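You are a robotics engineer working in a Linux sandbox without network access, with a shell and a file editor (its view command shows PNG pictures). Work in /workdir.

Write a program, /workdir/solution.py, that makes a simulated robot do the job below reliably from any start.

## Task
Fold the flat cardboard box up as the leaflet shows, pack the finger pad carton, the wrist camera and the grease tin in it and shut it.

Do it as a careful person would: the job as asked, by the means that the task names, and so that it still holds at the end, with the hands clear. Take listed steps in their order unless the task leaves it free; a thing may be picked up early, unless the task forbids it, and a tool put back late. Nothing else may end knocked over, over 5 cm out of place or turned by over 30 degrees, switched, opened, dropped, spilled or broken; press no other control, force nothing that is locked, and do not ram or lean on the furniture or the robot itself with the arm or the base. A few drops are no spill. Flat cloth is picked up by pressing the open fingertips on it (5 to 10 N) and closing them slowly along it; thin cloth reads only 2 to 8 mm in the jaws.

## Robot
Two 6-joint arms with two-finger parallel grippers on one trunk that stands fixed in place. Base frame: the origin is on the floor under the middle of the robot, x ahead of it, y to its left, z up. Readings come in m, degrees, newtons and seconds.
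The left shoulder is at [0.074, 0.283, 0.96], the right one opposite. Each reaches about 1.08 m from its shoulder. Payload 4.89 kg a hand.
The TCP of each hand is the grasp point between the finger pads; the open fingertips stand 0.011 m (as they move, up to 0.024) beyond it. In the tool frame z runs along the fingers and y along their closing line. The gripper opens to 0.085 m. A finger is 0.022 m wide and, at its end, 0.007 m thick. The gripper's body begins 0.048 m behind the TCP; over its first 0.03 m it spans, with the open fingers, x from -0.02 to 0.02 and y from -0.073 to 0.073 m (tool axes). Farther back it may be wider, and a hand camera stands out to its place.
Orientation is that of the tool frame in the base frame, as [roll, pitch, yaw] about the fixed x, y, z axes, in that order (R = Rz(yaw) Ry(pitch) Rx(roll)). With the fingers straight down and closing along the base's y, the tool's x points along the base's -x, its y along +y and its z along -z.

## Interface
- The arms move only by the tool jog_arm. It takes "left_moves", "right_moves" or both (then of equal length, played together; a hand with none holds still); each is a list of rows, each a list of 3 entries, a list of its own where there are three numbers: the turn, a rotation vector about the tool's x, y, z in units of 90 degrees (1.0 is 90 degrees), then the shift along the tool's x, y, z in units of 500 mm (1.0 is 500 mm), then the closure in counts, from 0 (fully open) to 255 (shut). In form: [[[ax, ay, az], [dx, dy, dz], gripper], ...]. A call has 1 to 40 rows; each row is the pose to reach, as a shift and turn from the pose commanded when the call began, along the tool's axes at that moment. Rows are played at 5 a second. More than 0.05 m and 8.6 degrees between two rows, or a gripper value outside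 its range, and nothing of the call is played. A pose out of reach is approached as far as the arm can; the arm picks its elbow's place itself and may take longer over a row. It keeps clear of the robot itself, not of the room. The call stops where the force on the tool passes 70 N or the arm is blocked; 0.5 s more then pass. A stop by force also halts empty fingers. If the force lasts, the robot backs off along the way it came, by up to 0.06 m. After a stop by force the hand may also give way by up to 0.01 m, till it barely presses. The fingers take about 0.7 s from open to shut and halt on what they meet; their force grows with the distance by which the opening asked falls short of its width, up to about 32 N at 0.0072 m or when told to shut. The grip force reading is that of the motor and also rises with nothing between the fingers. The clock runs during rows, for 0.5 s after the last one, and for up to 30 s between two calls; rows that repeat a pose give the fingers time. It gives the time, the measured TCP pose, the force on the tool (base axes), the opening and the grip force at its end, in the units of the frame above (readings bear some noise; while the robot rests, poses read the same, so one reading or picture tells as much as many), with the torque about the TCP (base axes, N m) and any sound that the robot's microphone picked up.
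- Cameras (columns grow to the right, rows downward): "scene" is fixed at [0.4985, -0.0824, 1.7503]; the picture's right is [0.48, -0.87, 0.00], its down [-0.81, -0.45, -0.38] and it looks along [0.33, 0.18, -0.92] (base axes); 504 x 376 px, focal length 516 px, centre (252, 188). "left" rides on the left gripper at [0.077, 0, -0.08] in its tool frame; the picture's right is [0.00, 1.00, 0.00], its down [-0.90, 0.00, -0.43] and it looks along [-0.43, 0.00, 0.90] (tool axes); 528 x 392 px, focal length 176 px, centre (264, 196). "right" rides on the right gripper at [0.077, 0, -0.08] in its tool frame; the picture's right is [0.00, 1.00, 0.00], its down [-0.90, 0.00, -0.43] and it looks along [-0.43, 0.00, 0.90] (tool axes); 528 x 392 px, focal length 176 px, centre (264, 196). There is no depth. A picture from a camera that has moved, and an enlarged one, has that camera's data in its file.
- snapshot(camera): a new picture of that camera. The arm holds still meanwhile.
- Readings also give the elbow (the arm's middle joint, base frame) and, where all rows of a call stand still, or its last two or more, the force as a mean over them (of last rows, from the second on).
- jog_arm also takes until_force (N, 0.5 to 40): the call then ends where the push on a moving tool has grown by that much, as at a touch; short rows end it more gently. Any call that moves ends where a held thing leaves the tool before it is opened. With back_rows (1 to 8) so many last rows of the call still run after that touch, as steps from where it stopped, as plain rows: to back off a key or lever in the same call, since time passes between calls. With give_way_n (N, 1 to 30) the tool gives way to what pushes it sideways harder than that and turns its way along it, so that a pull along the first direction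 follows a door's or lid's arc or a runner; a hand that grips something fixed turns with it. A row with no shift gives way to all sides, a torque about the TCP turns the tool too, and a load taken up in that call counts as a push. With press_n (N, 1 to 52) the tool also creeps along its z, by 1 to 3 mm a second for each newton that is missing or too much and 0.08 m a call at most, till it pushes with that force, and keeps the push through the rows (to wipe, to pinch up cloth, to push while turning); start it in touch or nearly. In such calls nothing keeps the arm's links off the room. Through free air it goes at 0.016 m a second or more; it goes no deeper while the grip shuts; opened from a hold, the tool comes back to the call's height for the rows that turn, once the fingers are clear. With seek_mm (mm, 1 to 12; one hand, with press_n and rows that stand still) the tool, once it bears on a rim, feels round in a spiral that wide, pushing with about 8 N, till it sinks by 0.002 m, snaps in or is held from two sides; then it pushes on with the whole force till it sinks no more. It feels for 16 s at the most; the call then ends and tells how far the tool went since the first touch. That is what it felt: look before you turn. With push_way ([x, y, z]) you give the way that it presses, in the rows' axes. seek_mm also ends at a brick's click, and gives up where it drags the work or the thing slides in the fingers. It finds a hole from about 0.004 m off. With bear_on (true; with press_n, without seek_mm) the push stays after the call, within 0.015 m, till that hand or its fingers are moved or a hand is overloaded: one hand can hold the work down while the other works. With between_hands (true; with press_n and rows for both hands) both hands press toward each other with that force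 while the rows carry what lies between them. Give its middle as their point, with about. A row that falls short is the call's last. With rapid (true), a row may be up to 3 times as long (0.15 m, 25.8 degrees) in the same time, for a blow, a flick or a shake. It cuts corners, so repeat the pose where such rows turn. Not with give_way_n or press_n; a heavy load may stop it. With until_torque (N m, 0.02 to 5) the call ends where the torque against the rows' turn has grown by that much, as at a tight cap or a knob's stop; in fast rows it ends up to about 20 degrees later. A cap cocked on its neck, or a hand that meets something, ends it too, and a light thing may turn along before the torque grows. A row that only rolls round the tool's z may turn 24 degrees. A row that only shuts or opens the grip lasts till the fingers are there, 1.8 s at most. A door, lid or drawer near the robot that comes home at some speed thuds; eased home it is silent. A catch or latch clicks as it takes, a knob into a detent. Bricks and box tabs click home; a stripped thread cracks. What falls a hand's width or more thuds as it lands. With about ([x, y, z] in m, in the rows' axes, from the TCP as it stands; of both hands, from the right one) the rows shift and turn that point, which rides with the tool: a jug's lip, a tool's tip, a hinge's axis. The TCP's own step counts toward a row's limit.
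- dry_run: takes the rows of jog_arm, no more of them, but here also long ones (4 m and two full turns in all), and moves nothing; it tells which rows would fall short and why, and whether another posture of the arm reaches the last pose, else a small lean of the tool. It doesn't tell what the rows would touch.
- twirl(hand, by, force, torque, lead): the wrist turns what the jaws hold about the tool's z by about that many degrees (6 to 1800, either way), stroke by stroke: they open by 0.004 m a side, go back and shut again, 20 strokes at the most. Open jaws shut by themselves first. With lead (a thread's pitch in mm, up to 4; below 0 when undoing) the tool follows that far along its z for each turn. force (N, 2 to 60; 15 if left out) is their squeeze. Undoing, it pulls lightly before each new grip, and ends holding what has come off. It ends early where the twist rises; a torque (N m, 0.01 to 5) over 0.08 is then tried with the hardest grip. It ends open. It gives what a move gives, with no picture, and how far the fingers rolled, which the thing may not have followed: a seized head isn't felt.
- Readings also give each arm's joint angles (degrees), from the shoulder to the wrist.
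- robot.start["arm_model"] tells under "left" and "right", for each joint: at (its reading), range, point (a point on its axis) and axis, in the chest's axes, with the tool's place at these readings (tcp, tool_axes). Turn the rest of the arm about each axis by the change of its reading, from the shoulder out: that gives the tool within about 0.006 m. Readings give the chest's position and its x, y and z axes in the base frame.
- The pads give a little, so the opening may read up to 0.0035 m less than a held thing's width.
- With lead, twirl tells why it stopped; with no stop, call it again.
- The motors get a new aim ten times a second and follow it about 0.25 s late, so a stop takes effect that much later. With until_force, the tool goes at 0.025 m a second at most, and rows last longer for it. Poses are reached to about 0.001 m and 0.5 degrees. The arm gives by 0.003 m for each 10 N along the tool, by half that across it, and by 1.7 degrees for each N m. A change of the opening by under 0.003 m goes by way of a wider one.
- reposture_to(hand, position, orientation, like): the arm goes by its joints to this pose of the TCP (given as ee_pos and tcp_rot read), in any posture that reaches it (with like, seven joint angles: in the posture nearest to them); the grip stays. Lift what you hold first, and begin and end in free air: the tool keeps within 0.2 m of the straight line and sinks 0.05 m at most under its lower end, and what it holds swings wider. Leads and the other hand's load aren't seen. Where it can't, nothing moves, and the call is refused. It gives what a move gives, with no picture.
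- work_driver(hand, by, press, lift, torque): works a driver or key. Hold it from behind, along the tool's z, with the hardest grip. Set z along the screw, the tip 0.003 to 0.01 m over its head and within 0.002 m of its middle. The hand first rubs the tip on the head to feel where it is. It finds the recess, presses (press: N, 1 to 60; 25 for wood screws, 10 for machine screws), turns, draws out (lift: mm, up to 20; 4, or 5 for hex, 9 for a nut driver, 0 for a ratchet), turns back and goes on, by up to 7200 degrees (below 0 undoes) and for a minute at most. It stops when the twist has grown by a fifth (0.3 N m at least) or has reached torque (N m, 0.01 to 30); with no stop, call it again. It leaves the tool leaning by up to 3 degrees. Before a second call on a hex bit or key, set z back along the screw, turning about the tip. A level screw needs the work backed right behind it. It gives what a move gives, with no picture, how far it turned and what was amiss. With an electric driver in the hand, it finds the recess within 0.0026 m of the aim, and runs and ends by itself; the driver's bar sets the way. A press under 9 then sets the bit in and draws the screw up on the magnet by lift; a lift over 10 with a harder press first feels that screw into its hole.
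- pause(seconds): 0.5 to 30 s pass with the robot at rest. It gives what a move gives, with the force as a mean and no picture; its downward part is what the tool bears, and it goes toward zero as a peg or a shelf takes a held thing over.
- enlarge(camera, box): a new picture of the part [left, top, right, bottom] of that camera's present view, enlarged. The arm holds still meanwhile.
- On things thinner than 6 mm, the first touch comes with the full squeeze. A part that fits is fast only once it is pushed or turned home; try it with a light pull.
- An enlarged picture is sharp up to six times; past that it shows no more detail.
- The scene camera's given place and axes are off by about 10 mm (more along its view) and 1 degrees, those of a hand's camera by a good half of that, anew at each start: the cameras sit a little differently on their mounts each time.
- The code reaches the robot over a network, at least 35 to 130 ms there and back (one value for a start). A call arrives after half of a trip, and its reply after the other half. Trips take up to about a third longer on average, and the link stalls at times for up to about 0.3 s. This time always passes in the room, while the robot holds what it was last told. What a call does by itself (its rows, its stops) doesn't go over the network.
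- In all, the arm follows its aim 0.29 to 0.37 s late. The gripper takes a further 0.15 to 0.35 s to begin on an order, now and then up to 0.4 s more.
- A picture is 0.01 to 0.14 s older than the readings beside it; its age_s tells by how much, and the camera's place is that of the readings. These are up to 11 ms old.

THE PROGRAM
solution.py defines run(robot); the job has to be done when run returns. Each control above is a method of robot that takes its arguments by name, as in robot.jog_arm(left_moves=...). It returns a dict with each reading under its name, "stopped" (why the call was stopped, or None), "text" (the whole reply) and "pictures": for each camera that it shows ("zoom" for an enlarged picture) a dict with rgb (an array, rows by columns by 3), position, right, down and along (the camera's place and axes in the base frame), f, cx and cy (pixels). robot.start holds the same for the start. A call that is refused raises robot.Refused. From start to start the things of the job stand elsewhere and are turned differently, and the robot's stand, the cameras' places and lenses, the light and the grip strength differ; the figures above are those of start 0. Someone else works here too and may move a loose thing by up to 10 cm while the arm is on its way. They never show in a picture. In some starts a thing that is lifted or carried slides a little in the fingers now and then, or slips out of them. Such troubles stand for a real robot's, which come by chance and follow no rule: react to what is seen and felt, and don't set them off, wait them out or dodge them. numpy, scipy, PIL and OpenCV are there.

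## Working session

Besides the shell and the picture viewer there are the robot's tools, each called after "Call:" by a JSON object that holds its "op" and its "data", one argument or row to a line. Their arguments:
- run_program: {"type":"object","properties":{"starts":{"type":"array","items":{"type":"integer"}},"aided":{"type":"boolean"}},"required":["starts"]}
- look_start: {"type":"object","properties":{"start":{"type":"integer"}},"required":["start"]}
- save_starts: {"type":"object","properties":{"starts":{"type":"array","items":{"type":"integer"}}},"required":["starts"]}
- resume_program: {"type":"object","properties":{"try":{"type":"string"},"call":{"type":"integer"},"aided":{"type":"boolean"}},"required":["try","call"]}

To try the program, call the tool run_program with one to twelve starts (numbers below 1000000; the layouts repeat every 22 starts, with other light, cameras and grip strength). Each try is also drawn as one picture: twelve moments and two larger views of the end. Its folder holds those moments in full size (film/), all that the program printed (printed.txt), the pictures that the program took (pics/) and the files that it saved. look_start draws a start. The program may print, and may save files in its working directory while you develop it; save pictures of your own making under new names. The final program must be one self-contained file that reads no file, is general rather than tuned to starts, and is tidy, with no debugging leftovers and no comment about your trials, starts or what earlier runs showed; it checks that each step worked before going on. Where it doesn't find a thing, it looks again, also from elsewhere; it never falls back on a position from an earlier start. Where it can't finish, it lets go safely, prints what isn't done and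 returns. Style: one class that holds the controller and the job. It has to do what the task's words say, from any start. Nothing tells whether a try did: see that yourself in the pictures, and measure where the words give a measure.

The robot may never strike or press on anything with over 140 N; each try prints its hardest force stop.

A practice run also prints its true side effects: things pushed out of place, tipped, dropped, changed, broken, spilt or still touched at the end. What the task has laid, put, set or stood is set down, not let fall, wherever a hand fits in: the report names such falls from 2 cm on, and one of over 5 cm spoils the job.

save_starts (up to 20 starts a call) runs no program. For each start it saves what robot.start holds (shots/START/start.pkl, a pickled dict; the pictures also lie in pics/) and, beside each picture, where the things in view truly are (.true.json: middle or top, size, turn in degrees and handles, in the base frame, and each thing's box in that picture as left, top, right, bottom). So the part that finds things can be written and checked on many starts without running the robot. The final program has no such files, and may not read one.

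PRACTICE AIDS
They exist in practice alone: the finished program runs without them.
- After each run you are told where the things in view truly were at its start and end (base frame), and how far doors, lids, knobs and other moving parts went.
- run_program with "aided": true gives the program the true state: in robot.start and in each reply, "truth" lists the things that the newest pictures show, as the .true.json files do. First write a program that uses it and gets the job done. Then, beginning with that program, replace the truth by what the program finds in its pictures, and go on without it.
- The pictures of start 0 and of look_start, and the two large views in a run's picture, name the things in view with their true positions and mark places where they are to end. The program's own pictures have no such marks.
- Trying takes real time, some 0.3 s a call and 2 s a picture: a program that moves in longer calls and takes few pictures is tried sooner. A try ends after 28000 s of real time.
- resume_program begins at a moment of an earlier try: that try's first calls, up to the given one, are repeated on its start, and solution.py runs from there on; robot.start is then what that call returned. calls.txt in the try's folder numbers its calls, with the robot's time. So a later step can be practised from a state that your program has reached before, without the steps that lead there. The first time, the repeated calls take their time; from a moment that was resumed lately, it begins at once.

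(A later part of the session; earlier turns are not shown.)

```bash
cd /workdir && wc -l src/*.py && cat tools/build.sh && cat dev/wrap.py
```

```text
[02:06] tidied long lines; run 040: full aided 117-127,129
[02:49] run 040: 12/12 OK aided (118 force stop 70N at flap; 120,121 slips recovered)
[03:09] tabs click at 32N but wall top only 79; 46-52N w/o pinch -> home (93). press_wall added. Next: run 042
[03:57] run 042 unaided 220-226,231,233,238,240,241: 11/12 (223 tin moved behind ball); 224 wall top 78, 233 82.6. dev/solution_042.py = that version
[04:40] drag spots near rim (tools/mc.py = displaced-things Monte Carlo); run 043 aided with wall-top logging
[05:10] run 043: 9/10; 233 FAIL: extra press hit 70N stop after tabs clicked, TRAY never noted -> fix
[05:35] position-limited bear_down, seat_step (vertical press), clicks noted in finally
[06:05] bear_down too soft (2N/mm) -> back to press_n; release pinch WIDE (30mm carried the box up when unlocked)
  317 src/00_head.py
  151 src/05_paths.py
  196 src/10_init.py
  415 src/20_vision.py
  121 src/30_plan.py
  552 src/40_job.py
 1752 total
# usage: [VERB=1 KEEP=0 STOP=name] build.sh [run call]  |  build.sh final
cd /workdir
if [ "$1" = final ]; then cat src/*.py > solution.py; exit; fi
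ST=""; [ -n "$1" ] && ST=$(cat runs/$1*/s$(printf %04d $2).txt)
(cat src/*.py; echo "VERB=${VERB:-0};KEEP=${KEEP:-0};STOP='${STOP:-}';ONLY='${ONLY:-}';CALL0=${2:-0};SAB=[${SAB:-}];STATE='$ST'"; cat dev/wrap.py) > solution.py
python -m py_compile solution.py


# ---- development wrapper
import sys, builtins, pickle, zlib, base64, time as _time, traceback
np.set_printoptions(precision=1, suppress=True, linewidth=200)
_log = open('log.txt', 'w')
def log(*a): builtins.print(*a, file=_log, flush=True)
def print(*a): log('!!', *a); builtins.print(*a)
def short(k): return k.replace('flat cardboard box', '').strip() or 'box'
AB = {'left side':'near side','right side':'far side','left front ear':'near front ear','right front ear':'far front ear','left back ear':'near back ear','right back ear':'far back ear','left lid wing':'near wing','right lid wing':'far wing','lid flap':'flap'}
def ab(n): return ''.join(w[0] for w in n.split()) if ' ' in n else n
def true_place(T):
    P={'left side':(-.0915,0),'right side':(.0915,0),'back wall':(0,.0865),'front wall':(0,-.0865)}
    a=[(0,0)];b=[T['box']['centre'][:2]]
    for k,v in P.items():
        if k in T: a.append(v);b.append(T[k]['pivot'][:2])
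    flat=lambda *n:all(k in T and abs(T[k]['now'])<1.5 for k in n)
    if flat('back wall','lid') and 'lid flap' in T: a.append((0,.3025));b.append(T['lid flap']['pivot'][:2])
    a=np.array(a)@[1,1j];b=np.array(b)@[1,1j];r=((b-b.mean())*np.conj(a-a.mean())).sum()
    r=r/abs(r) if len(a)>1 else np.exp(1j*np.radians(T['box']['yaw']));c=b.mean()-r*a.mean()
    return np.array([c.real,c.imag,np.degrees(np.angle(r))])
class Spy:
    def __init__(s, r): s.r=r;s.start=r.start;s.Refused=r.Refused;s.n=CALL0;s.T={};s.pics=0
    def __getattr__(s, k):
        def f(**a):
            r=getattr(s.r,k)(**a);s.n+=1
            if k=='snapshot':
                s.pics+=1
                for t in r.get('truth',[]): s.T[short(t['name'])]=t
            else:
                s.T={}
                odd=[l[:110] for l in r['text'].split('\n') if l and not l.startswith(('left_','right_','chest','time','stopped')) and 'allow a turn' not in l and 'stops so far' not in l]
                if r['stopped'] and 'was asked' not in r['stopped']: odd.append(r['stopped'][11:70])
                if odd: log('   #%d'%s.n,odd)
            return r
        return f
class Dev(BoxPacker):
    shown={};sab=False;loud=False
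    def err(s):
        T=s.robot.T
        if 'box' not in T: return ''
        e=s.place-true_place(T);e[2]=(e[2]+180)%360-180
        return np.append(e[:2]@lying(s.place)[:2,:2]*1e3,e[2])
    def truths(s):
        out=[]
        for k,t in s.robot.T.items():
            if 'now' in t and abs(t['now']-s.shown.get(k,0))>1.5:
                s.shown[k]=t['now'];n=AB.get(k,k);out.append('%s=%.0f(%.0f)'%(ab(n),t['now'],s.bends.get(n,0)))
        return ' '.join(out)
    def fit_box(s,*a,**k):
        r=super().fit_box(*a,**k);s.share=r[2]
        if KEEP and k.get('calibrate'): s.dump('cal',a[0])
        return r
    def dump(s,tag,views):
        pickle.dump(dict(views=[{k:(v[k].astype('u1') if k in('raw','clear') else v[k]) for k in('camera','raw','f','centre','given','clear')} for v in views],T=s.robot.T,place=s.place,bends=dict(s.bends),mounts=s.mounts,table=s.table),open('v%04d_%s.pkl'%(s.robot.n,tag),'wb'))
    def photograph(s,c):
        v=super().photograph(c);v['raw']=v['rgb'].round();return v
    def overview(s,*a):
        v=super().overview(*a)
        if KEEP>1: s.dump('look',v)
        return v
    def drag(s,n):
        s.loud=True
        try: super().drag(n)
        finally: s.loud=False
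    def move(s,h,w,step=.04,**o):
        r=super().move(h,w,step,**o)
        if (s.loud or r and o.get('until_force')==6) and o:
            M=s.tcp(h);log('   m#%d'%s.robot.n,h[0],(M[:3,3]+M[:3,2]*finger_reach(s.width[h]))*1e3,(w[-1][0]-M)[:3,3]*1e3,s.reading[h+'_ft_force'],s.reading[h+'_ft_torque'],'T' if r else '')
        return r
    def search_thing(s,v,n,m,span):
        p,q=super().search_thing(v,n,m,span);t=s.robot.T.get(n)
        if len(v)<3: log('  see %s %.2f'%(n[0],q),(p[:2]-m)*1e3,(p[:2]-t['centre'][:2])*1e3 if t else '')
        return p,q
    def plan_drop(s,h,l,sp,a,box): return super().plan_drop(h,l,sp,a,np.r_[box,[[1,1,1]]])
    def steps(s):
        st=super().steps()
        return [k for k in st if re.search(ONLY,k.name)]
    def look(s):
        p=s.place
        try: super().look()
        finally:
            d=(s.place-p)*[1e3,1e3,1]
            log('  look #%d %.2f'%(s.robot.n,s.share),'MOVED %s'%d if abs(d/[4,4,2]).max()>1 else '',s.err(),s.truths(),'ASTRAY' if s.astray else '')
    def look_closely(s):
        p=s.place
        try: super().look_closely()
        finally: log('  close %.2f'%s.share,s.err(),'moved',(s.place-p)*[1e3,1e3,1])
    def survey(s):
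        super().survey();s.sab=any(np.linalg.norm(s.place[:2]-p)<.008 for p in SAB);log('survey %.2f'%s.share,s.err(),s.place*[1e3,1e3,1],{k:v is not None for k,v in s.things.items()} if any(v is None for v in s.things.values()) else '')
    def hold(s,h,w,f): super().hold(h,w,f);VERB and log('  hold',h,s.force(h))
    def follow(s,h,w,step=.01,**o):
        r=super().follow(h,w,step,**o)
        if VERB>1 or VERB and np.linalg.norm(s.force(h))>3:
            M=np.linalg.inv(lying(s.place))@s.tcp(h);log('   f#%d'%s.robot.n,h[0],(M[:3,3]+M[:3,2]*finger_reach(s.width[h]))*1e3,s.force(h),'T' if r else '')
        return r
    def slide(s,h,n,w,t):
        log('  slide',h,n and n[0],(t[-1]-t[0])*[1e3,1e3,1]);super().slide(h,n,w,t)
    def plan_carry(s,n):
        r=super().plan_carry(n)
        if r is None: log('  drag');return r
        t=s.robot.T.get(n)
        log('  carry',r[0],'lean %d span %d'%(np.degrees(np.arccos(-r.grasp[2,2])),r.load.span*1e3),r.drop[:2,3]*1e3,t and (s.things[n]-[*t['centre'][:2],t['yaw']])*[1e3,1e3,1]);return r
    def note_packed(s,n):
        r=super().note_packed(n);log('  packed',r and np.ravel(s.packed[n])*1e3);return r
    def click_tabs(s,h,p):
        if s.sab and s.tries['rolling the front wall']==1: s.grip(h,.009);s.move(OTHER[h],[(pose(.075*Z)@s.aim[OTHER[h]],0.)],.02);raise RuntimeError('SABOTAGE')
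        super().click_tabs(h,p)
    def press(s,h,f,*a):
        super().press(h,f,*a)
        if f>19 and sys._getframe(1).f_code.co_name in('click_tabs','seat'): log('  pressed %d z %.1f'%(f,(s.tcp(h)[2,3]+s.tcp(h)[2,2]*finger_reach(0)-TABLE)*1e3),s.force(h))
    def glance(s,tag):
        s.robot.snapshot(camera='scene');T=s.robot.T
        if 'wall top' not in T: s.robot.snapshot(camera='left');s.robot.snapshot(camera='right');T=s.robot.T
        log('   g#%d'%s.robot.n,tag,' '.join('%s=%.0f'%(ab(k),T[k]['now']) for k in('wall top','inner wall','lid','back wall','lid flap') if k in T),*[s.force(h) for h in HANDS])
    shutting=False
    def shut(s,*a):
        s.shutting=True
        try: super().shut(*a)
        finally: s.shutting=False
    def rate(s,w,p):
        r=super().rate(w,p);s.rated=r[0][0] if len(p) else 0;return r
    def make_room(s,steps):
        a=super().make_room(steps);log('  way',a.args[0],'%.0f'%(s.rated*1e3));return a
    def attempt(s,steps):
        if steps[0][0]==STOP: raise KeyboardInterrupt
        log('%s #%d t=%.0f'%(steps[0][0],s.robot.n,s.reading['time']))
        st={k:getattr(s,k) for k in('mounts','place','bends','things','packed','table','easel','ball','clutter','width','tries','seated')}
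        open('s%04d.txt'%s.robot.n,'wb').write(base64.b64encode(zlib.compress(pickle.dumps(st))))
        super().attempt(steps)
class Resumed(Dev):
    def survey(s):
        s.st=pickle.loads(zlib.decompress(base64.b64decode(STATE)));s.__dict__.update(s.st);s.map_room();s.astray=[]
def run(robot):
    t=_time.time();b=(Resumed if STATE else Dev)(Spy(robot))
    try: b.run()
    except KeyboardInterrupt: pass
    except Exception: log(traceback.format_exc());raise
    finally: log('end calls %d pics %d time %.0f real %.0f cpu %.0f mem %d'%(b.robot.n,b.robot.pics,b.reading['time'],_time.time()-t,_time.process_time(),__import__('resource').getrusage(0).ru_maxrss/1e3))
```

```bash
cd /workdir && cat src/40_job.py | head -520
```

```text
    # ------------------------------------------------------------ folding

    @staticmethod
    def holds(point, away, *states):
        """Poses for holding the box down at a point, leaning `away`, clear of the card in all its `states`."""
        points = np.concatenate([panel_points(bends) for bends in states])
        leans = [(lean, turn(Z, angle) @ away) for lean in (15, 28) for angle in (0, 45, -45, 90, -90)]
        return clear_of(points, [tip(np.append(point, CARD), tool(turn(Z, angle) @ way, lean, way))
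                                 for angle in (0, 90, -90) for lean, way in leans])

    def is_bent(self, name, least):
        return self.bends.get(name, 0) >= least

    def expect(self, bends):
        """Notes where creases that are being worked should come to rest; the next look measures them."""
        self.bends.update(bends)
        self.worked = [name for name in bends if not self.is_locked(name)]

    def crease_step(self, name, before, along, hold_at, farthest, rests):
        """Lifts a flat panel by its edge and bends it to `farthest`, from where the card springs back to `rests`."""
        _, hinge, outward, corners = PANELS[name]
        length = ((corners - hinge) @ outward).max()
        holds = self.holds(hold_at, -outward, before, {**before, name: 90}, {**before, name: farthest})
        ways = []
        for side in (outward, -outward):
            edge = Edge(hinge + along, outward, length, tool(side))
            sweep = sweep_path(edge, farthest)
            keys = [at_edge(edge, 0.013), sweep[len(sweep) // 4], sweep[len(sweep) // 2 + 3]]
            ways += [(partial(self.crease, hand, hold, edge, sweep, name, rests),
                      [phase(hand, keys, hold, backed=(*hold_at, 0))])
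                     for hold in holds for hand in HANDS]
        return Step(f'folding the {name}', ways, lambda: self.is_bent(name, rests[name] - 20) or self.is_raised())

    def crease(self, hand, hold, edge, sweep, name, rests):
        self.hold(OTHER[hand], hold, 40)
        self.bends = {name: angle for name, angle in self.bends.items() if name not in ('back wall', 'lid')}
        if self.is_bent(name, 15):
            self.hover(hand, sweep[0], 0)
        else:
            self.lift_edge(hand, edge, name, 56)
        self.expect(rests)
        self.follow(hand, sweep)

    def lift_edge(self, hand, edge, name, angle):
        """Pushes a fingertip against the edge of a flat panel, and carries it up by friction."""
        self.hover(hand, at_edge(edge, 0.008), 0.035)
        self.follow(hand, [at_edge(edge, 0.008, height=0.005)] * 2)
        height, bite = 0.0006, 0.005  # if the finger does not feel the table, it may still have to pass over its edge
        if self.follow(hand, [at_edge(edge, 0.008, height=-0.0015)], 0.001, until_force=3):
            height = self.tcp(hand)[2, 3] - finger_reach(0) - TABLE - 0.0006
            if height > 0.0012:
                raise RuntimeError('the finger came down on the card')
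        else:
            self.follow(hand, [at_edge(edge, 0.01, height=0.003), at_edge(edge, 0.008, height=height)])
        self.expect({name: 0.4 * angle})
        self.follow(hand, [at_edge(edge, -bite, height=height)], 0.003)
        lack = 10 - self.force(hand) @ edge.outward
        if lack > 1.5:
            bite += min(lack / 2700, 0.004)
            self.follow(hand, [at_edge(edge, -bite, height=height)], 0.003)
        arc = [at_edge(edge, -bite, a, height) for a in range(2, angle + 1, 2)]
        self.follow(hand, arc[:28])
        caught = self.force(hand) @ edge.outward > 2.5
        away = at_edge(edge, 0.013, height=(edge.length - bite) * np.sin(np.radians(angle)))
        self.follow(hand, arc[28:] + [away], 0.008)
        if not caught:
            raise RuntimeError('the edge slipped off the finger')

    def ear_step(self, side, end, before):
        """Turns an ear in, round the end of its upright side."""
        name, sx, sy = f'{side} {end} ear', SIDES[side], ENDS[end]
        holds = self.holds((0, -sy * 0.05), -sy * Y, before, {**before, name: 150})
        ways = []
        for lean, camera in itertools.product((10, 20), (sy * Y, sx * X, -sx * X, -sy * Y)):
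            path = ear_path(sx, sy, tool(camera, lean, sy * Y))
            ways += [(partial(self.fold_ear, hand, hold, path, name), [phase(hand, path[:37:12], hold)])
                     for hold in holds for hand in HANDS]
        return Step(f'folding the {name}', ways, partial(self.is_bent, name, 52))

    def fold_ear(self, hand, hold, path, name):
        self.hold(OTHER[hand], hold, 25)
        self.hover(hand, path[0], 0.06)
        if self.follow(hand, path[:1], 0.01, until_force=5):
            raise RuntimeError('the finger came down on the ear')
        side = PANELS[name][0]
        self.expect({side: self.bends[side], name: 83})
        self.follow(hand, path[1:], 0.02)

    def square_step(self, side, before):
        """Pushes a side upright again that has leant out while its ears were turned in."""
        name, outward = f'{side} side', SIDES[side] * X
        ways = []
        for way, camera in itertools.product((-Y, Y), (outward, -outward)):
            rotation = tool(camera, 12, way)
            path = [tip(outward * x + 0.035 * (way + Z), rotation, lead=-outward) for x in (0.128, 0.091, 0.125)]
            holds = self.holds((-0.02 * outward - 0.01 * way)[:2], -unit(outward + way), before)
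            ways += [(partial(self.square, hand, hold, path, name), [phase(hand, path[:2], hold)])
                     for hold in holds for hand in HANDS]
        title = f'squaring the {name}'
        return Step(title, ways, lambda: self.is_bent(name, 79 - 2 * self.tries[title]))

    def square(self, hand, hold, path, name):
        self.hold(OTHER[hand], hold, 30)
        self.hover(hand, path[0], 0.04)
        self.expect({name: 82})
        self.follow(hand, path, 0.005)

    def front_step(self, before):
        """Raises the front wall, rolls its inner half over the ears and presses its tabs into the floor's slots."""
        holds = self.holds((0, 0.04), Y, before)
        ways = []
        for sx, camera in itertools.product((-1, 1), (-Y, Y)):
            edge = Edge(-0.143 * Y + CARD / 2 * Z, -Y, 0.0535, tool(camera))
            stretched, _, pinching = paths = roll_paths(sx)
            keys = [at_edge(edge, 0.013), shifted(stretched[0], 0.05 * Z)]
            keys += [stretched[k] for k in (0, 30, -7)] + pinching[-1:]
            pinch = tip((sx * 0.05, -0.0833, 0.02), tool(sx * X, 12, sx * X), 0.011)
            lean_to = unit(15 * Y - 12 * sx * X)
            for lean, press_camera in itertools.product((19, 28), (Y, -sx * X)):
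                press = tip((-sx * 0.045, -0.081, WALL), tool(press_camera, lean, lean_to))
                ways += [(partial(self.roll_front, hand, hold, edge, paths, pinch, press),
                          [phase(hand, keys, hold), phase(OTHER[hand], [press], pinch)])
                         for hold in holds for hand in HANDS]
        return Step('rolling the front wall', ways, partial(self.is_locked, 'front wall'))

    def roll_front(self, hand, hold, edge, paths, pinch, press):
        if self.is_bent('front wall', 85) and self.tries['rolling the front wall'] > 2:
            self.expect(TRAY)  # the wall does not spring back, so its tabs went in unheard
            return
        stretched, curled, pinching = paths
        roll = curled if self.is_bent('front wall', 35) and self.is_bent('inner wall', 50) else stretched
        self.hold(OTHER[hand], hold, 35)
        if not (self.is_bent('front wall', 15) or self.is_bent('inner wall', 20)):
            self.lift_edge(hand, edge, 'inner wall', 75)
        self.hover(hand, roll[0], 0)
        self.expect({'front wall': 52, 'inner wall': 67, 'wall top': 30})
        self.clicks = 0
        self.follow(hand, roll, 0.015)
        try:
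            with self.opening_after(hand, WIDE):
                for waypoint in pinching:
                    self.follow(hand, [waypoint] * 3)
                self.follow(hand, [(pinching[-1][0], 0.03), (pinch[0], 0.03)])
                self.click_tabs(hand, press)
        finally:
            if self.clicks:
                self.expect(TRAY)

    def click_tabs(self, hand, press):
        """One hand pinches the rolled wall ever more tightly, and the other presses on it till the tabs click in."""
        other = OTHER[hand]
        self.grip(hand, 0.009)
        self.move(other, [(pose(0.075 * Z) @ self.aim[other], 0.0)], 0.02)
        self.travel(other, *self.placed([shifted(press, 0.018 * Z)]))
        for width, forces in ((0.009, (20, 32)), (0.0055, (30, 42)), (0.0, (35, 50))):
            if self.clicks < 2:
                self.grip(hand, width)
                if self.follow(other, [shifted(press, -0.006 * Z)], 0.002, until_force=5):
                    for force in forces:
                        self.press(other, force)
                self.follow(other, [shifted(press, 0.028 * Z)])
        if not self.clicks:
            raise RuntimeError('the tabs did not click into their slots')

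    def seat_step(self):
        """Presses squarely on the locked front wall, since its tabs click before they are all the way down."""
        presses = [tip((0, -0.0833, WALL), tool(camera, lean, X)) for lean in (0, 8, -8) for camera in (Y, -Y)]
        ways = [(partial(self.seat, hand, press), [phase(hand, [press])]) for press in presses for hand in HANDS]
        title = 'pressing the front wall home'
        return Step(title, ways, lambda: self.seated or self.tries[title] > 2)

    def seat(self, hand, press):
        self.hold(hand, press, 30)
        self.press(hand, 50)
        self.seated = self.force(hand)[2] > 42 and self.tcp(hand)[2, 3] < TABLE + press[0][2, 3] + 0.001

    def raise_step(self, before):
        """Takes the lid by its flap and swings it up, which creases the back wall."""
        holds = self.holds((0, -0.03), -Y, before)
        ways = []
        for camera in (X, -X):
            path = raise_path(camera)
            ways += [(partial(self.raise_lid, hand, hold, path), [phase(hand, [path[k] for k in (0, 6, 22, 38)], hold)])
                     for hold in holds for hand in HANDS]
        return Step('raising the lid', ways, self.is_raised)

    def is_raised(self):
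        return self.lid_angle() > 20

    def lid_angle(self):
        """How far the lid's end stands raised, seen from the foot of the back wall."""
        _, y, z = carry(panel_frames(self.bends)['lid'], [PANELS['flap'][1]])[0] - PANELS['back wall'][1]
        return np.degrees(np.arctan2(z, y))

    def raise_lid(self, hand, hold, path):
        self.hold(OTHER[hand], hold, 30)
        self.hover(hand, path[0], 0.05)
        with self.opening_after(hand, 0.05):
            self.follow(hand, path[:7] + path[6:7] * 4, 0.015)
            if self.reading[f'{hand}_grip_force'] < 5 or self.reading[f'{hand}_opening'] > 0.012:
                raise RuntimeError('the flap is not between the fingers')
            self.expect({'back wall': 24, 'lid': 12, 'flap': 48})
            self.follow(hand, path[7:], 0.02)
        self.move(hand, [(self.aim[hand] @ pose(-0.06 * Z), 0.05)], 0.02)

    # ------------------------------------------------------------ packing

    def pack_step(self, name):
        place = self.things[name]
        hand = nearer_hand(self.table.mean(0) if place is None else lying(place)[:3, 3])
        keys = [[tip(0.03 * way + 0.005 * Z, tool(side), 0.05) for way in (X, -X, Y, -Y)] for side in (-X, Y, -Y, X)]
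        ways = [(partial(self.pack, name), [phase(hand, waypoints)]) for waypoints in keys] * TRIES
        return Step(f'packing the {name}', ways, lambda: name in self.packed)

    def hunt(self, name):
        """Looks for a thing from above the box and from all along the table, till it is found."""
        strip = np.linspace(self.table[[0, 3]].mean(0), self.table[[1, 2]].mean(0), 7)[1:-1]
        box, front = carry(lying(self.place), [0 * Y, -0.3 * Y])
        for target in sorted([box, *strip], key=lambda target: np.linalg.norm(target - front)):
            hand = nearer_hand(target)
            self.park(OTHER[hand])
            if self.viewpoint(hand, target, 0.33, (0, 15, 30), lambda rotations: -rotations[:, 2, 2]):
                views = [self.photograph(hand), self.photograph('scene')]
                place, quality = self.search_thing(views, name, target[:2], 0.33)
                if quality > 0.45:
                    self.things[name] = place
                    return
        raise RuntimeError(f'the {name} is not to be found')

    def grasps(self, name, box):
        """The grasps (hand, waypoint, lean, the thing's size along and across the jaws) that have room, the best first.

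        After failures their order is shuffled more and more, so that the same grasp is not tried forever."""
        length, width, _ = THINGS[name][0]
        frame = lying(self.things[name])
        around = carry(np.linalg.inv(frame) @ lying(self.place), box)
        failures = self.tries[f'packing the {name}'] - 1
        chance, options = np.random.default_rng(failures), []
        headings = range(0, 360, 15 if length == width else 90)
        for hand, heading, lean in itertools.product(HANDS, headings, range(-48, 41, 8)):
            span, across = (length, width) if heading % 180 else (width, length)
            grasp, opening = grasp_pose(swing(X, Y, heading), lean, span), min(span + 0.024, WIDE)
            poses = frame @ np.array([grasp @ pose(-back * Z) for back in (0, 0.035, 0.07)] + [pose(0.085 * Z) @ grasp])
            margin = self.margin(hand, poses, opening)[0].min()
            if margin > -0.004 and (margin := min(margin, hand_gap(around, (grasp, opening), 0), 0.008)) > -0.006:
                cost = abs(lean) / 100 + 8 * (span - width) - 100 * margin + 0.02 * (hand != nearer_hand(frame[:3, 3]))
                options.append((cost + chance.normal(0, 0.02 * failures), hand, (grasp, opening), lean, span, across))
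        return [option[1:] for option in sorted(options, key=lambda option: option[0])]

    def plan_carry(self, name):
        """How to take a thing to the box or, if the hand must lean far to reach it, first to a nearer spot.

        None if no hand can grip it where it lies."""
        self.map_room(without=name)
        box = panel_points(self.bends, 0.008)
        options = self.grasps(name, box)
        upright = [option for option in options if abs(option[2]) <= 24]
        for direct, choice in ((True, upright[:8]), (False, options[:8])):
            for hand, waypoint, lean, span, across in choice:
                grasp, opening = waypoint
                load = Load(span, carry(np.linalg.inv(grasp), thing_points(name)))
                if direct:
                    drop = self.plan_drop(hand, lean, span, across, box)
                else:
                    drop = self.plan_fetch(hand, waypoint, name)
                if drop is not None and self.route(hand, pose(0.02 * Z) @ lying(self.things[name]) @ grasp,
< truncated lines 267-269 >
...urn None

    def plan_drop(self, hand, lean, span, across, box):
        """The TCP's pose for setting a thing down on the box's floor, as far into a corner as the fingers fit."""
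        taken = [lattice(*np.linspace(low, high, 7).T, [0.012, 0.022]) for low, high in self.packed.values()]
        obstacles = np.concatenate([box[box[:, 2] > 0.01]] + taken)
        best, best_score = None, -np.inf
        for side in (X, -X, Y, -Y):
            half = (abs(side) * across + abs(np.cross(side, Z)) * span)[:2] / 2
            for spot in lattice(np.arange(-0.048, 0.049, 0.008), np.arange(-0.044, 0.053, 0.008)):
                low, high = spot - half, spot + half
                if abs(spot).sum() + 0.03 < best_score or (low < FLOOR_ROOM[0]).any() or (high > FLOOR_ROOM[1]).any():
                    continue
                if any(np.maximum(low - other[1], other[0] - high).max() < 0.008 for other in self.packed.values()):
                    continue
                drop = pose(np.append(spot, CARD)) @ grasp_pose(side, lean, span)
                room = hand_gap(obstacles, (drop, span + 0.009), 0)
                margin = self.margin(hand, lying(self.place) @ np.array([drop, pose(0.085 * Z) @ drop]), span)[0].min()
                score = abs(spot).sum() + 10 * min(room, 0.001) + min(margin, 0.02)
                if room > -0.004 and margin > 0.004 and score > best_score:
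                    best, best_score = drop, score
        return best

    def plan_fetch(self, hand, waypoint, name):
        """The TCP's pose, in the box's frame, for setting a thing down on the nearest free spot in easy reach."""
        grasp, opening = waypoint
        shifts = lattice(np.arange(-0.5, 0.5, 0.02), np.arange(-0.5, 0.5, 0.02), [0, -30, 30])
        frames = lying(self.things[name] + shifts[np.argsort(np.linalg.norm(shifts * (1, 1, 0.001), axis=1))][1:])
        spots, box = frames[:, :3, 3], carry(lying(self.place), panel_points(self.bends, 0.03))
        near = np.linalg.norm((spots - ARM_BASE[hand])[:, :2], axis=1) < 0.84
        free = (self.room_at(spots) > 0.07) & (np.linalg.norm(spots[:, None] - box, axis=-1).min(1) > 0.08)
        for drop in frames[near & free & (inset(self.table, spots) > 0.06)] @ grasp:
            if self.free_margin(hand, np.array([drop, pose(0.085 * Z) @ drop]), opening).min() > 0.004:
                return np.linalg.inv(lying(self.place)) @ drop
        return None

    def drag_shifts(self, name):
        """The shifts along which a thing can be drawn, first those that bring it nearer and into the open."""
        frame, box = lying(self.things[name]), carry(lying(self.place), panel_points(self.bends, 0.02))
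        outline = carry(frame, thing_points(name)[::2])
        lengths = 0.03, 0.05, 0.07, 0.1, 0.14, 0.18, 0.24
        shifts = np.array([swing(X, Y, angle) * length for angle in range(0, 360, 15) for length in lengths])
        swept = outline + shifts[:, None, None] * np.linspace(0.1, 1, 12)[:, None, None]
        clear = self.room_at(swept).min((1, 2)) >= min(0.004, self.room_at(outline).min())
        off_box = np.linalg.norm(swept[:, -1, :, None] - box, axis=-1).min((1, 2)) > 0.03
        shifts = shifts[clear & off_box & (inset(self.table, swept).min((1, 2)) > 0.005)]
        goals = frame[:3, 3] + shifts
        reach = np.min([np.linalg.norm(goals - base, axis=1) for base in ARM_BASE.values()], axis=0)
        costs = np.maximum(reach, 0.9) - np.minimum(self.room_at(goals), 0.08) + 0.05 * np.linalg.norm(shifts, axis=1)
        return shifts[np.argsort(costs)]

    def plan_drag(self, name):
        """A hand, its TCP's pose with the shut fingertips on a thing's top, and the shift along which to draw it.

        The fingertips go toward the rim only if need be, and never so near the leading edge that the thing tips."""
        top = lying(self.things[name]) @ pose(THINGS[name][0][2] * Z)
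        shifts, outline = self.drag_shifts(name), carry(top, thing_outline(name))
        ways = [swing(X, Y, angle) for angle in range(0, 360, 15)]
        for spot in carry(top, np.r_[[np.zeros(3)], thing_outline(name, -0.013), thing_outline(name, -0.007)]):
            poses = np.array([tip(spot, tool(turn(Z, angle) @ way, lean, way), lead=way * lean)[0]
                              for lean in range(0, 61, 6) for way in ways for angle in (90, -90, 180, 0)])
            room = {hand: np.minimum(*[self.free_margin(hand, pose(rise * Z) @ poses, 0.0) for rise in (0, 0.04)])
                    for hand in HANDS}
            steady = inset(outline, spot + 0.01 * unit(shifts)) > 0
            for shift, hand in itertools.product(shifts[steady][:40], HANDS):
                if len(free := poses[room[hand] > -0.002]):
                    margins = np.min([self.free_margin(hand, pose(t * shift) @ free, 0.0)
                                      for t in np.linspace(0, 1, 5)], axis=0)
                    if margins.max() > -0.002:
                        return hand, free[np.argmax(np.minimum(margins, 0.008))], shift
        raise RuntimeError(f'no hand can get at the {name}')

    def drag(self, name):
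        """Draws a thing that cannot be gripped where it lies to a better spot, with the fingertips on its top."""
        hand, frame, shift = self.plan_drag(name)
        above, planned = pose(0.04 * Z) @ frame, self.things[name]
        self.park(OTHER[hand])
        self.travel(hand, (above, 0.0))
        if abs(above[2, 1]) < 0.3 and self.margin(hand, above, WIDE)[0] > -0.002:
            self.grip(hand, WIDE)  # lets the camera see between the fingers
        self.spot_thing(hand, name)
        self.grip(hand, 0.0)
        moved = (self.things[name] - planned) * (1, 1, 0)
        if np.linalg.norm(moved) > 0.008:
            return
        if not self.move(hand, [(pose(moved - 0.012 * Z) @ frame, 0.0)], 0.003, until_force=2):
            self.things[name] = None
            raise RuntimeError(f'the fingers did not find the {name}')
        start = self.aim[hand]
        rows = [(start, 0.0)] * 4 + [(pose(t * shift) @ start, 0.0) for t in (0.01, 0.03, 0.06, 0.1, 1)]
        self.move(hand, rows, 0.008, press_n=5, push_way=(-start[2, :3]).tolist())
        self.move(hand, [(pose(0.06 * Z) @ self.aim[hand], 0.0)], 0.01)
        self.things[name] = planned + 0.7 * shift
        self.spot_thing(hand, name)

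    def spot_thing(self, hand, name):
        """Notes where a hand's camera sees a thing near its noted place, and tells whether it does."""
        place, quality = self.search_thing([self.photograph(hand)], name, self.things[name][:2], 0.13)
        if quality > 0.4:
            self.things[name] = place
        return quality > 0.4

    def pack(self, name):
        """Picks a thing up and sets it down where planned or, if that fails on the way, back where it lay."""
        if (plan := self.approach(name)) is None:
            if not self.note_packed(name):
                self.drag(name)
            return
        hand, place = plan.hand, self.things[name]
        frame = lying(place) @ pose(Z * CARD * self.is_inside(place)) @ plan.grasp
        self.move(hand, [(frame @ pose(-0.04 * Z), plan.opening)], 0.01)
        if self.move(hand, [(frame, plan.opening)], 0.005, until_force=6):
            raise RuntimeError(f'the fingers came down on the {name}')
        self.grip(hand, 0.0)
        self.check_held(hand, name, plan.opening)
        self.move(hand, [(pose(0.02 * Z) @ frame, 0.0)], 0.008)
        self.check_held(hand, name, plan.opening)
        self.things[name] = None
        try:
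            self.travel(hand, *self.placed([(pose(0.08 * Z) @ plan.drop, 0.0)]), plan.load)
            self.check_held(hand, name, plan.opening)
            if plan.direct:
                self.look_closely()
            if self.follow(hand, [(pose(0.012 * Z) @ plan.drop, 0.0)], 0.01, until_force=5):
                raise RuntimeError(f'the {name} met something on its way down')
        except RuntimeError:
            if self.is_holding(hand):
                self.lift_clear(hand)
                self.travel(hand, (pose(0.02 * Z) @ frame, 0.0), plan.load)
                self.set_down(hand, name, frame)
                self.things[name] = place
            raise
        frame = lying(self.place) @ plan.drop
        self.set_down(hand, name, frame)
        place, quality = self.search_thing([self.photograph(hand)], name, frame[:2, 3], 0.03)
        self.things[name] = place if quality > 0.25 else place_of(frame @ np.linalg.inv(plan.grasp))
        self.note_packed(name)

    def note_packed(self, name):
        """Counts a thing as packed, and tells so, if it lies on the box's floor clear of the wings and flap."""
        length, width, _ = THINGS[name][0]
        frame = np.linalg.inv(lying(self.place)) @ lying(self.things[name])
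        half = abs(frame[:2, :2]) @ (length / 2, width / 2) if length > width else width / 2
        low, high = frame[:2, 3] - half, frame[:2, 3] + half
        if (low > FLOOR_ROOM[0] - 0.007).all() and (high < FLOOR_ROOM[1] + 0.007).all():
            self.packed[name] = low, high
            del self.things[name]
        return name in self.packed

    def approach(self, name):
        """Takes the open hand over a thing, following it if it was moved. Gives the plan for carrying it, if any."""
        if self.things[name] is None:
            self.hunt(name)
        for hand in self.astray + list(HANDS):
            self.park(hand)
        length, width, _ = THINGS[name][0]
        for _ in range(4):
            if (plan := self.plan_carry(name)) is None:
                return None
            hand, planned = plan.hand, self.things[name]
            self.park(OTHER[hand])
            self.travel(hand, (lying(planned) @ plan.grasp @ pose(-0.07 * Z), plan.opening))
            if not self.spot_thing(hand, name):
                self.things[name] = None
                raise RuntimeError(f'the {name} is not where it was')
            place = self.things[name]
            place[2] = planned[2] + ((place[2] - planned[2] + 90) % 180 - 90) * (length > width)
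            if np.abs((place - planned) / (0.012, 0.012, 12)).max() < 1:
                return plan
        raise RuntimeError(f'the {name} does not stay where it is')

    def set_down(self, hand, name, frame):
        """Lowers what a hand holds till it bears, near the TCP pose `frame`, lets go and rises."""
        self.move(hand, [(pose(-0.004 * Z) @ frame, 0.0)], 0.002, until_force=3)
        self.check_held(hand, name, 0.03)
        self.grip(hand, self.reading[f'{hand}_opening'] + 0.01)
        self.move(hand, [(pose(0.085 * Z) @ self.aim[hand], self.width[hand])], 0.015)
        self.grip(hand, WIDE)

    def is_inside(self, place):
        return inset(PANELS['floor'][3], carry(np.linalg.inv(lying(self.place)), [lying(place)[:3, 3]]))[0] > 0.015

    def is_holding(self, hand):
        return self.width[hand] == 0 and self.reading[f'{hand}_opening'] > 0.012

    def check_held(self, hand, name, width):
        if not self.is_holding(hand):
            self.grip(hand, width)
            raise RuntimeError(f'the {name} is not between the fingers')

    # ------------------------------------------------------------ shutting

    def shut_step(self):
        """One hand swings the lid over and backs the box; the other tucks the flap in and presses the lid home."""
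        ways = []
        for first_lean, front_camera, camera, lean in itertools.product((25, 16), (-Y, -X, X), (X, -X), (35, 45)):
            swinging, bring_over, lower = shut_paths(camera, first_lean)
            keys = [shifted(swinging(28), 0.06 * Y + 0.07 * Z)]
            keys += [swinging(angle) for angle in (28, 55, 95)] + bring_over[13::12]
            hold = tip((0, -0.083, WALL), tool(front_camera, lean, -Y))
            tuck = partial(tip, rotation=tool(front_camera, 15, -Y), lead=Y)
            tucking = [tuck((0, -0.13, 0.05)), tuck((0, -0.055, 0.06))]
            ways += [(partial(self.shut, hand, hold, tuck, swinging, bring_over, lower),
                      [phase(hand, keys, hold)] + [phase(OTHER[hand], tucking, back) for back in lower[::15]])
                     for hand in HANDS]
        return Step('shutting the lid', ways, self.is_shut)

    def shut(self, hand, hold, tuck, swinging, bring_over, lower):
        other, first = OTHER[hand], min(self.lid_angle() - 1, 93)
        behind = shifted(swinging(first), 0.022 * Y - 0.008 * Z)
        self.hold(other, hold, 10)
        self.hover(hand, shifted(behind, 0.038 * Y), 0.08)
        if self.follow(hand, [behind], 0.02, until_force=5):
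            raise RuntimeError('the hand came down on the lid')
        self.expect({'back wall': 55, 'lid': 50, 'flap': 55})
        self.follow(hand, [swinging(angle) for angle in np.arange(first, 96, 2.5)] + bring_over, 0.02)
        self.follow(other, [shifted(hold, 0.008 * Z), shifted(hold, 0.01 * Z - 0.02 * Y), tuck((0, -0.135, 0.06))])
        self.follow(hand, lower[:1], 0.003)
        self.follow(other, [tuck((0, -0.115, 0.035))])
        self.follow(other, [tuck((0, -0.089, 0.035))], 0.004)
        self.follow(other, [tuck((0, -0.125, 0.045)), tuck((0, -0.12, 0.1))])
        self.follow(other, [tuck((0, y, z)) for y, z in ((-0.095, 0.088), (-0.086, 0.076), (-0.072, 0.062))], 0.004)
        self.follow(hand, lower[1:])
        self.follow(other, [tuck((0, y, z)) for y, z in ((-0.09, 0.064), (-0.09, 0.1), (-0.055, 0.1))])
        caught = self.follow(other, [tuck((0, -0.058, WALL + 0.003))], 0.003, until_force=20)
        self.move(hand, [(self.aim[hand] @ pose(-0.05 * Z), WIDE)], 0.01)
        if caught:
            raise RuntimeError('the lid does not go down')
        self.bends.update(SHUT)
        self.worked = ['back wall', 'lid', 'flap']

    def is_shut(self):
        return self.is_bent('lid', 174 - self.bends.get('back wall', 0))

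    # ------------------------------------------------------------ the job

    def steps(self):
        """The leaflet's steps, each planned for the shape that the box has by then."""
        steps, bends = [], {}
        for side, sx in SIDES.items():
            rests = {f'{side} side': 82, f'{side} front ear': -34, f'{side} back ear': -34}
            steps.append(self.crease_step(f'{side} side', bends, 0 * Y, (-sx * 0.035, 0), 172, rests))
            bends = {**bends, **rests}
        for end, side in itertools.product(ENDS, SIDES):
            steps.append(self.ear_step(side, end, bends))
            bends = {**bends, f'{side} {end} ear': 83}
        steps += [self.square_step(side, bends) for side in SIDES] + [self.front_step(bends), self.seat_step()]
        bends = {**bends, **TRAY}
        for side, sx in SIDES.items():
            rests = {f'{side} wing': 90}
            steps.append(self.crease_step(f'{side} wing', bends, 0.237 * Y, (-sx * 0.03, 0.225), 176, rests))
            bends = {**bends, **rests}
```

```bash
cd /workdir && sed -n 520,560p src/40_job.py && SAB='(0.503,-0.334),(0.655,0.044)' sh tools/build.sh && timeout 500 python tools/fake.py 13 17 2>&1 | tail -30
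```

```text
            bends = {**bends, **rests}
        steps.append(self.crease_step('flap', bends, 0 * X, (0, 0.21), 116, {'flap': 59}))
        steps.append(self.raise_step({**bends, 'flap': 59}))
        return steps + [self.pack_step(name) for name in THINGS] + [self.shut_step()]

    def attempt(self, steps):
        """Tries the first of the steps, and looks what has come of it."""
        name = steps[0].name
        if self.tries[name] == TRIES:
            raise RuntimeError(f'{name} fails again and again')
        self.tries[name] += 1
        try:
            self.make_room(steps)()
        except (RuntimeError, self.robot.Refused) as error:
            print(f'{name}: {error}')
        self.look()

    def run(self):
        undone = [Step('folding, packing and shutting the box', [], None)]
        try:
            self.survey()
            steps = self.steps()
            while undone := [step for step in steps if not step.done()]:
                self.attempt(undone)
            print('The box is folded, packed and shut.')
        except (RuntimeError, self.robot.Refused) as error:
            print(f'Stopped: {error}. Not done: ' + ', '.join(step.name for step in undone))
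            for hand in self.astray:
                self.lift_clear(hand)


def run(robot):
    BoxPacker(robot).run()
13 [slide lNone [-2 14  0]] fns:r17 ffs:l17 fnfe:r18 fffe:r18 fnbe:l18 ffbe:l18 sns:r18 sfs:r18 rfw:r18 pfwh:l18 fnw:l18 ffw:l18 ff:l18 rl:l18 pfpc:f18 (r 0 44 [-40  36]) pwc:w18 (r 0 30 [48 44]) pgt:g18 (r 0 46 [ 48 -28]) sl:l18 349 40s
17 fns:r17 ffs:l17 fnfe:r18 fffe:l18 fnbe:l18 ffbe:l18 sns:r18 sfs:l18 [slide ln [ 0  0 -8]] rfw:r18 pfwh:l18 fnw:r18 ffw:l18 ff:l18 rl:l18 pfpc:f18 (r 0 44 [-40  36]) pwc:w18 (r 0 30 [48 44]) pgt:g18 (l 15 46 [ 44 -28]) sl:l18 347 41s
```

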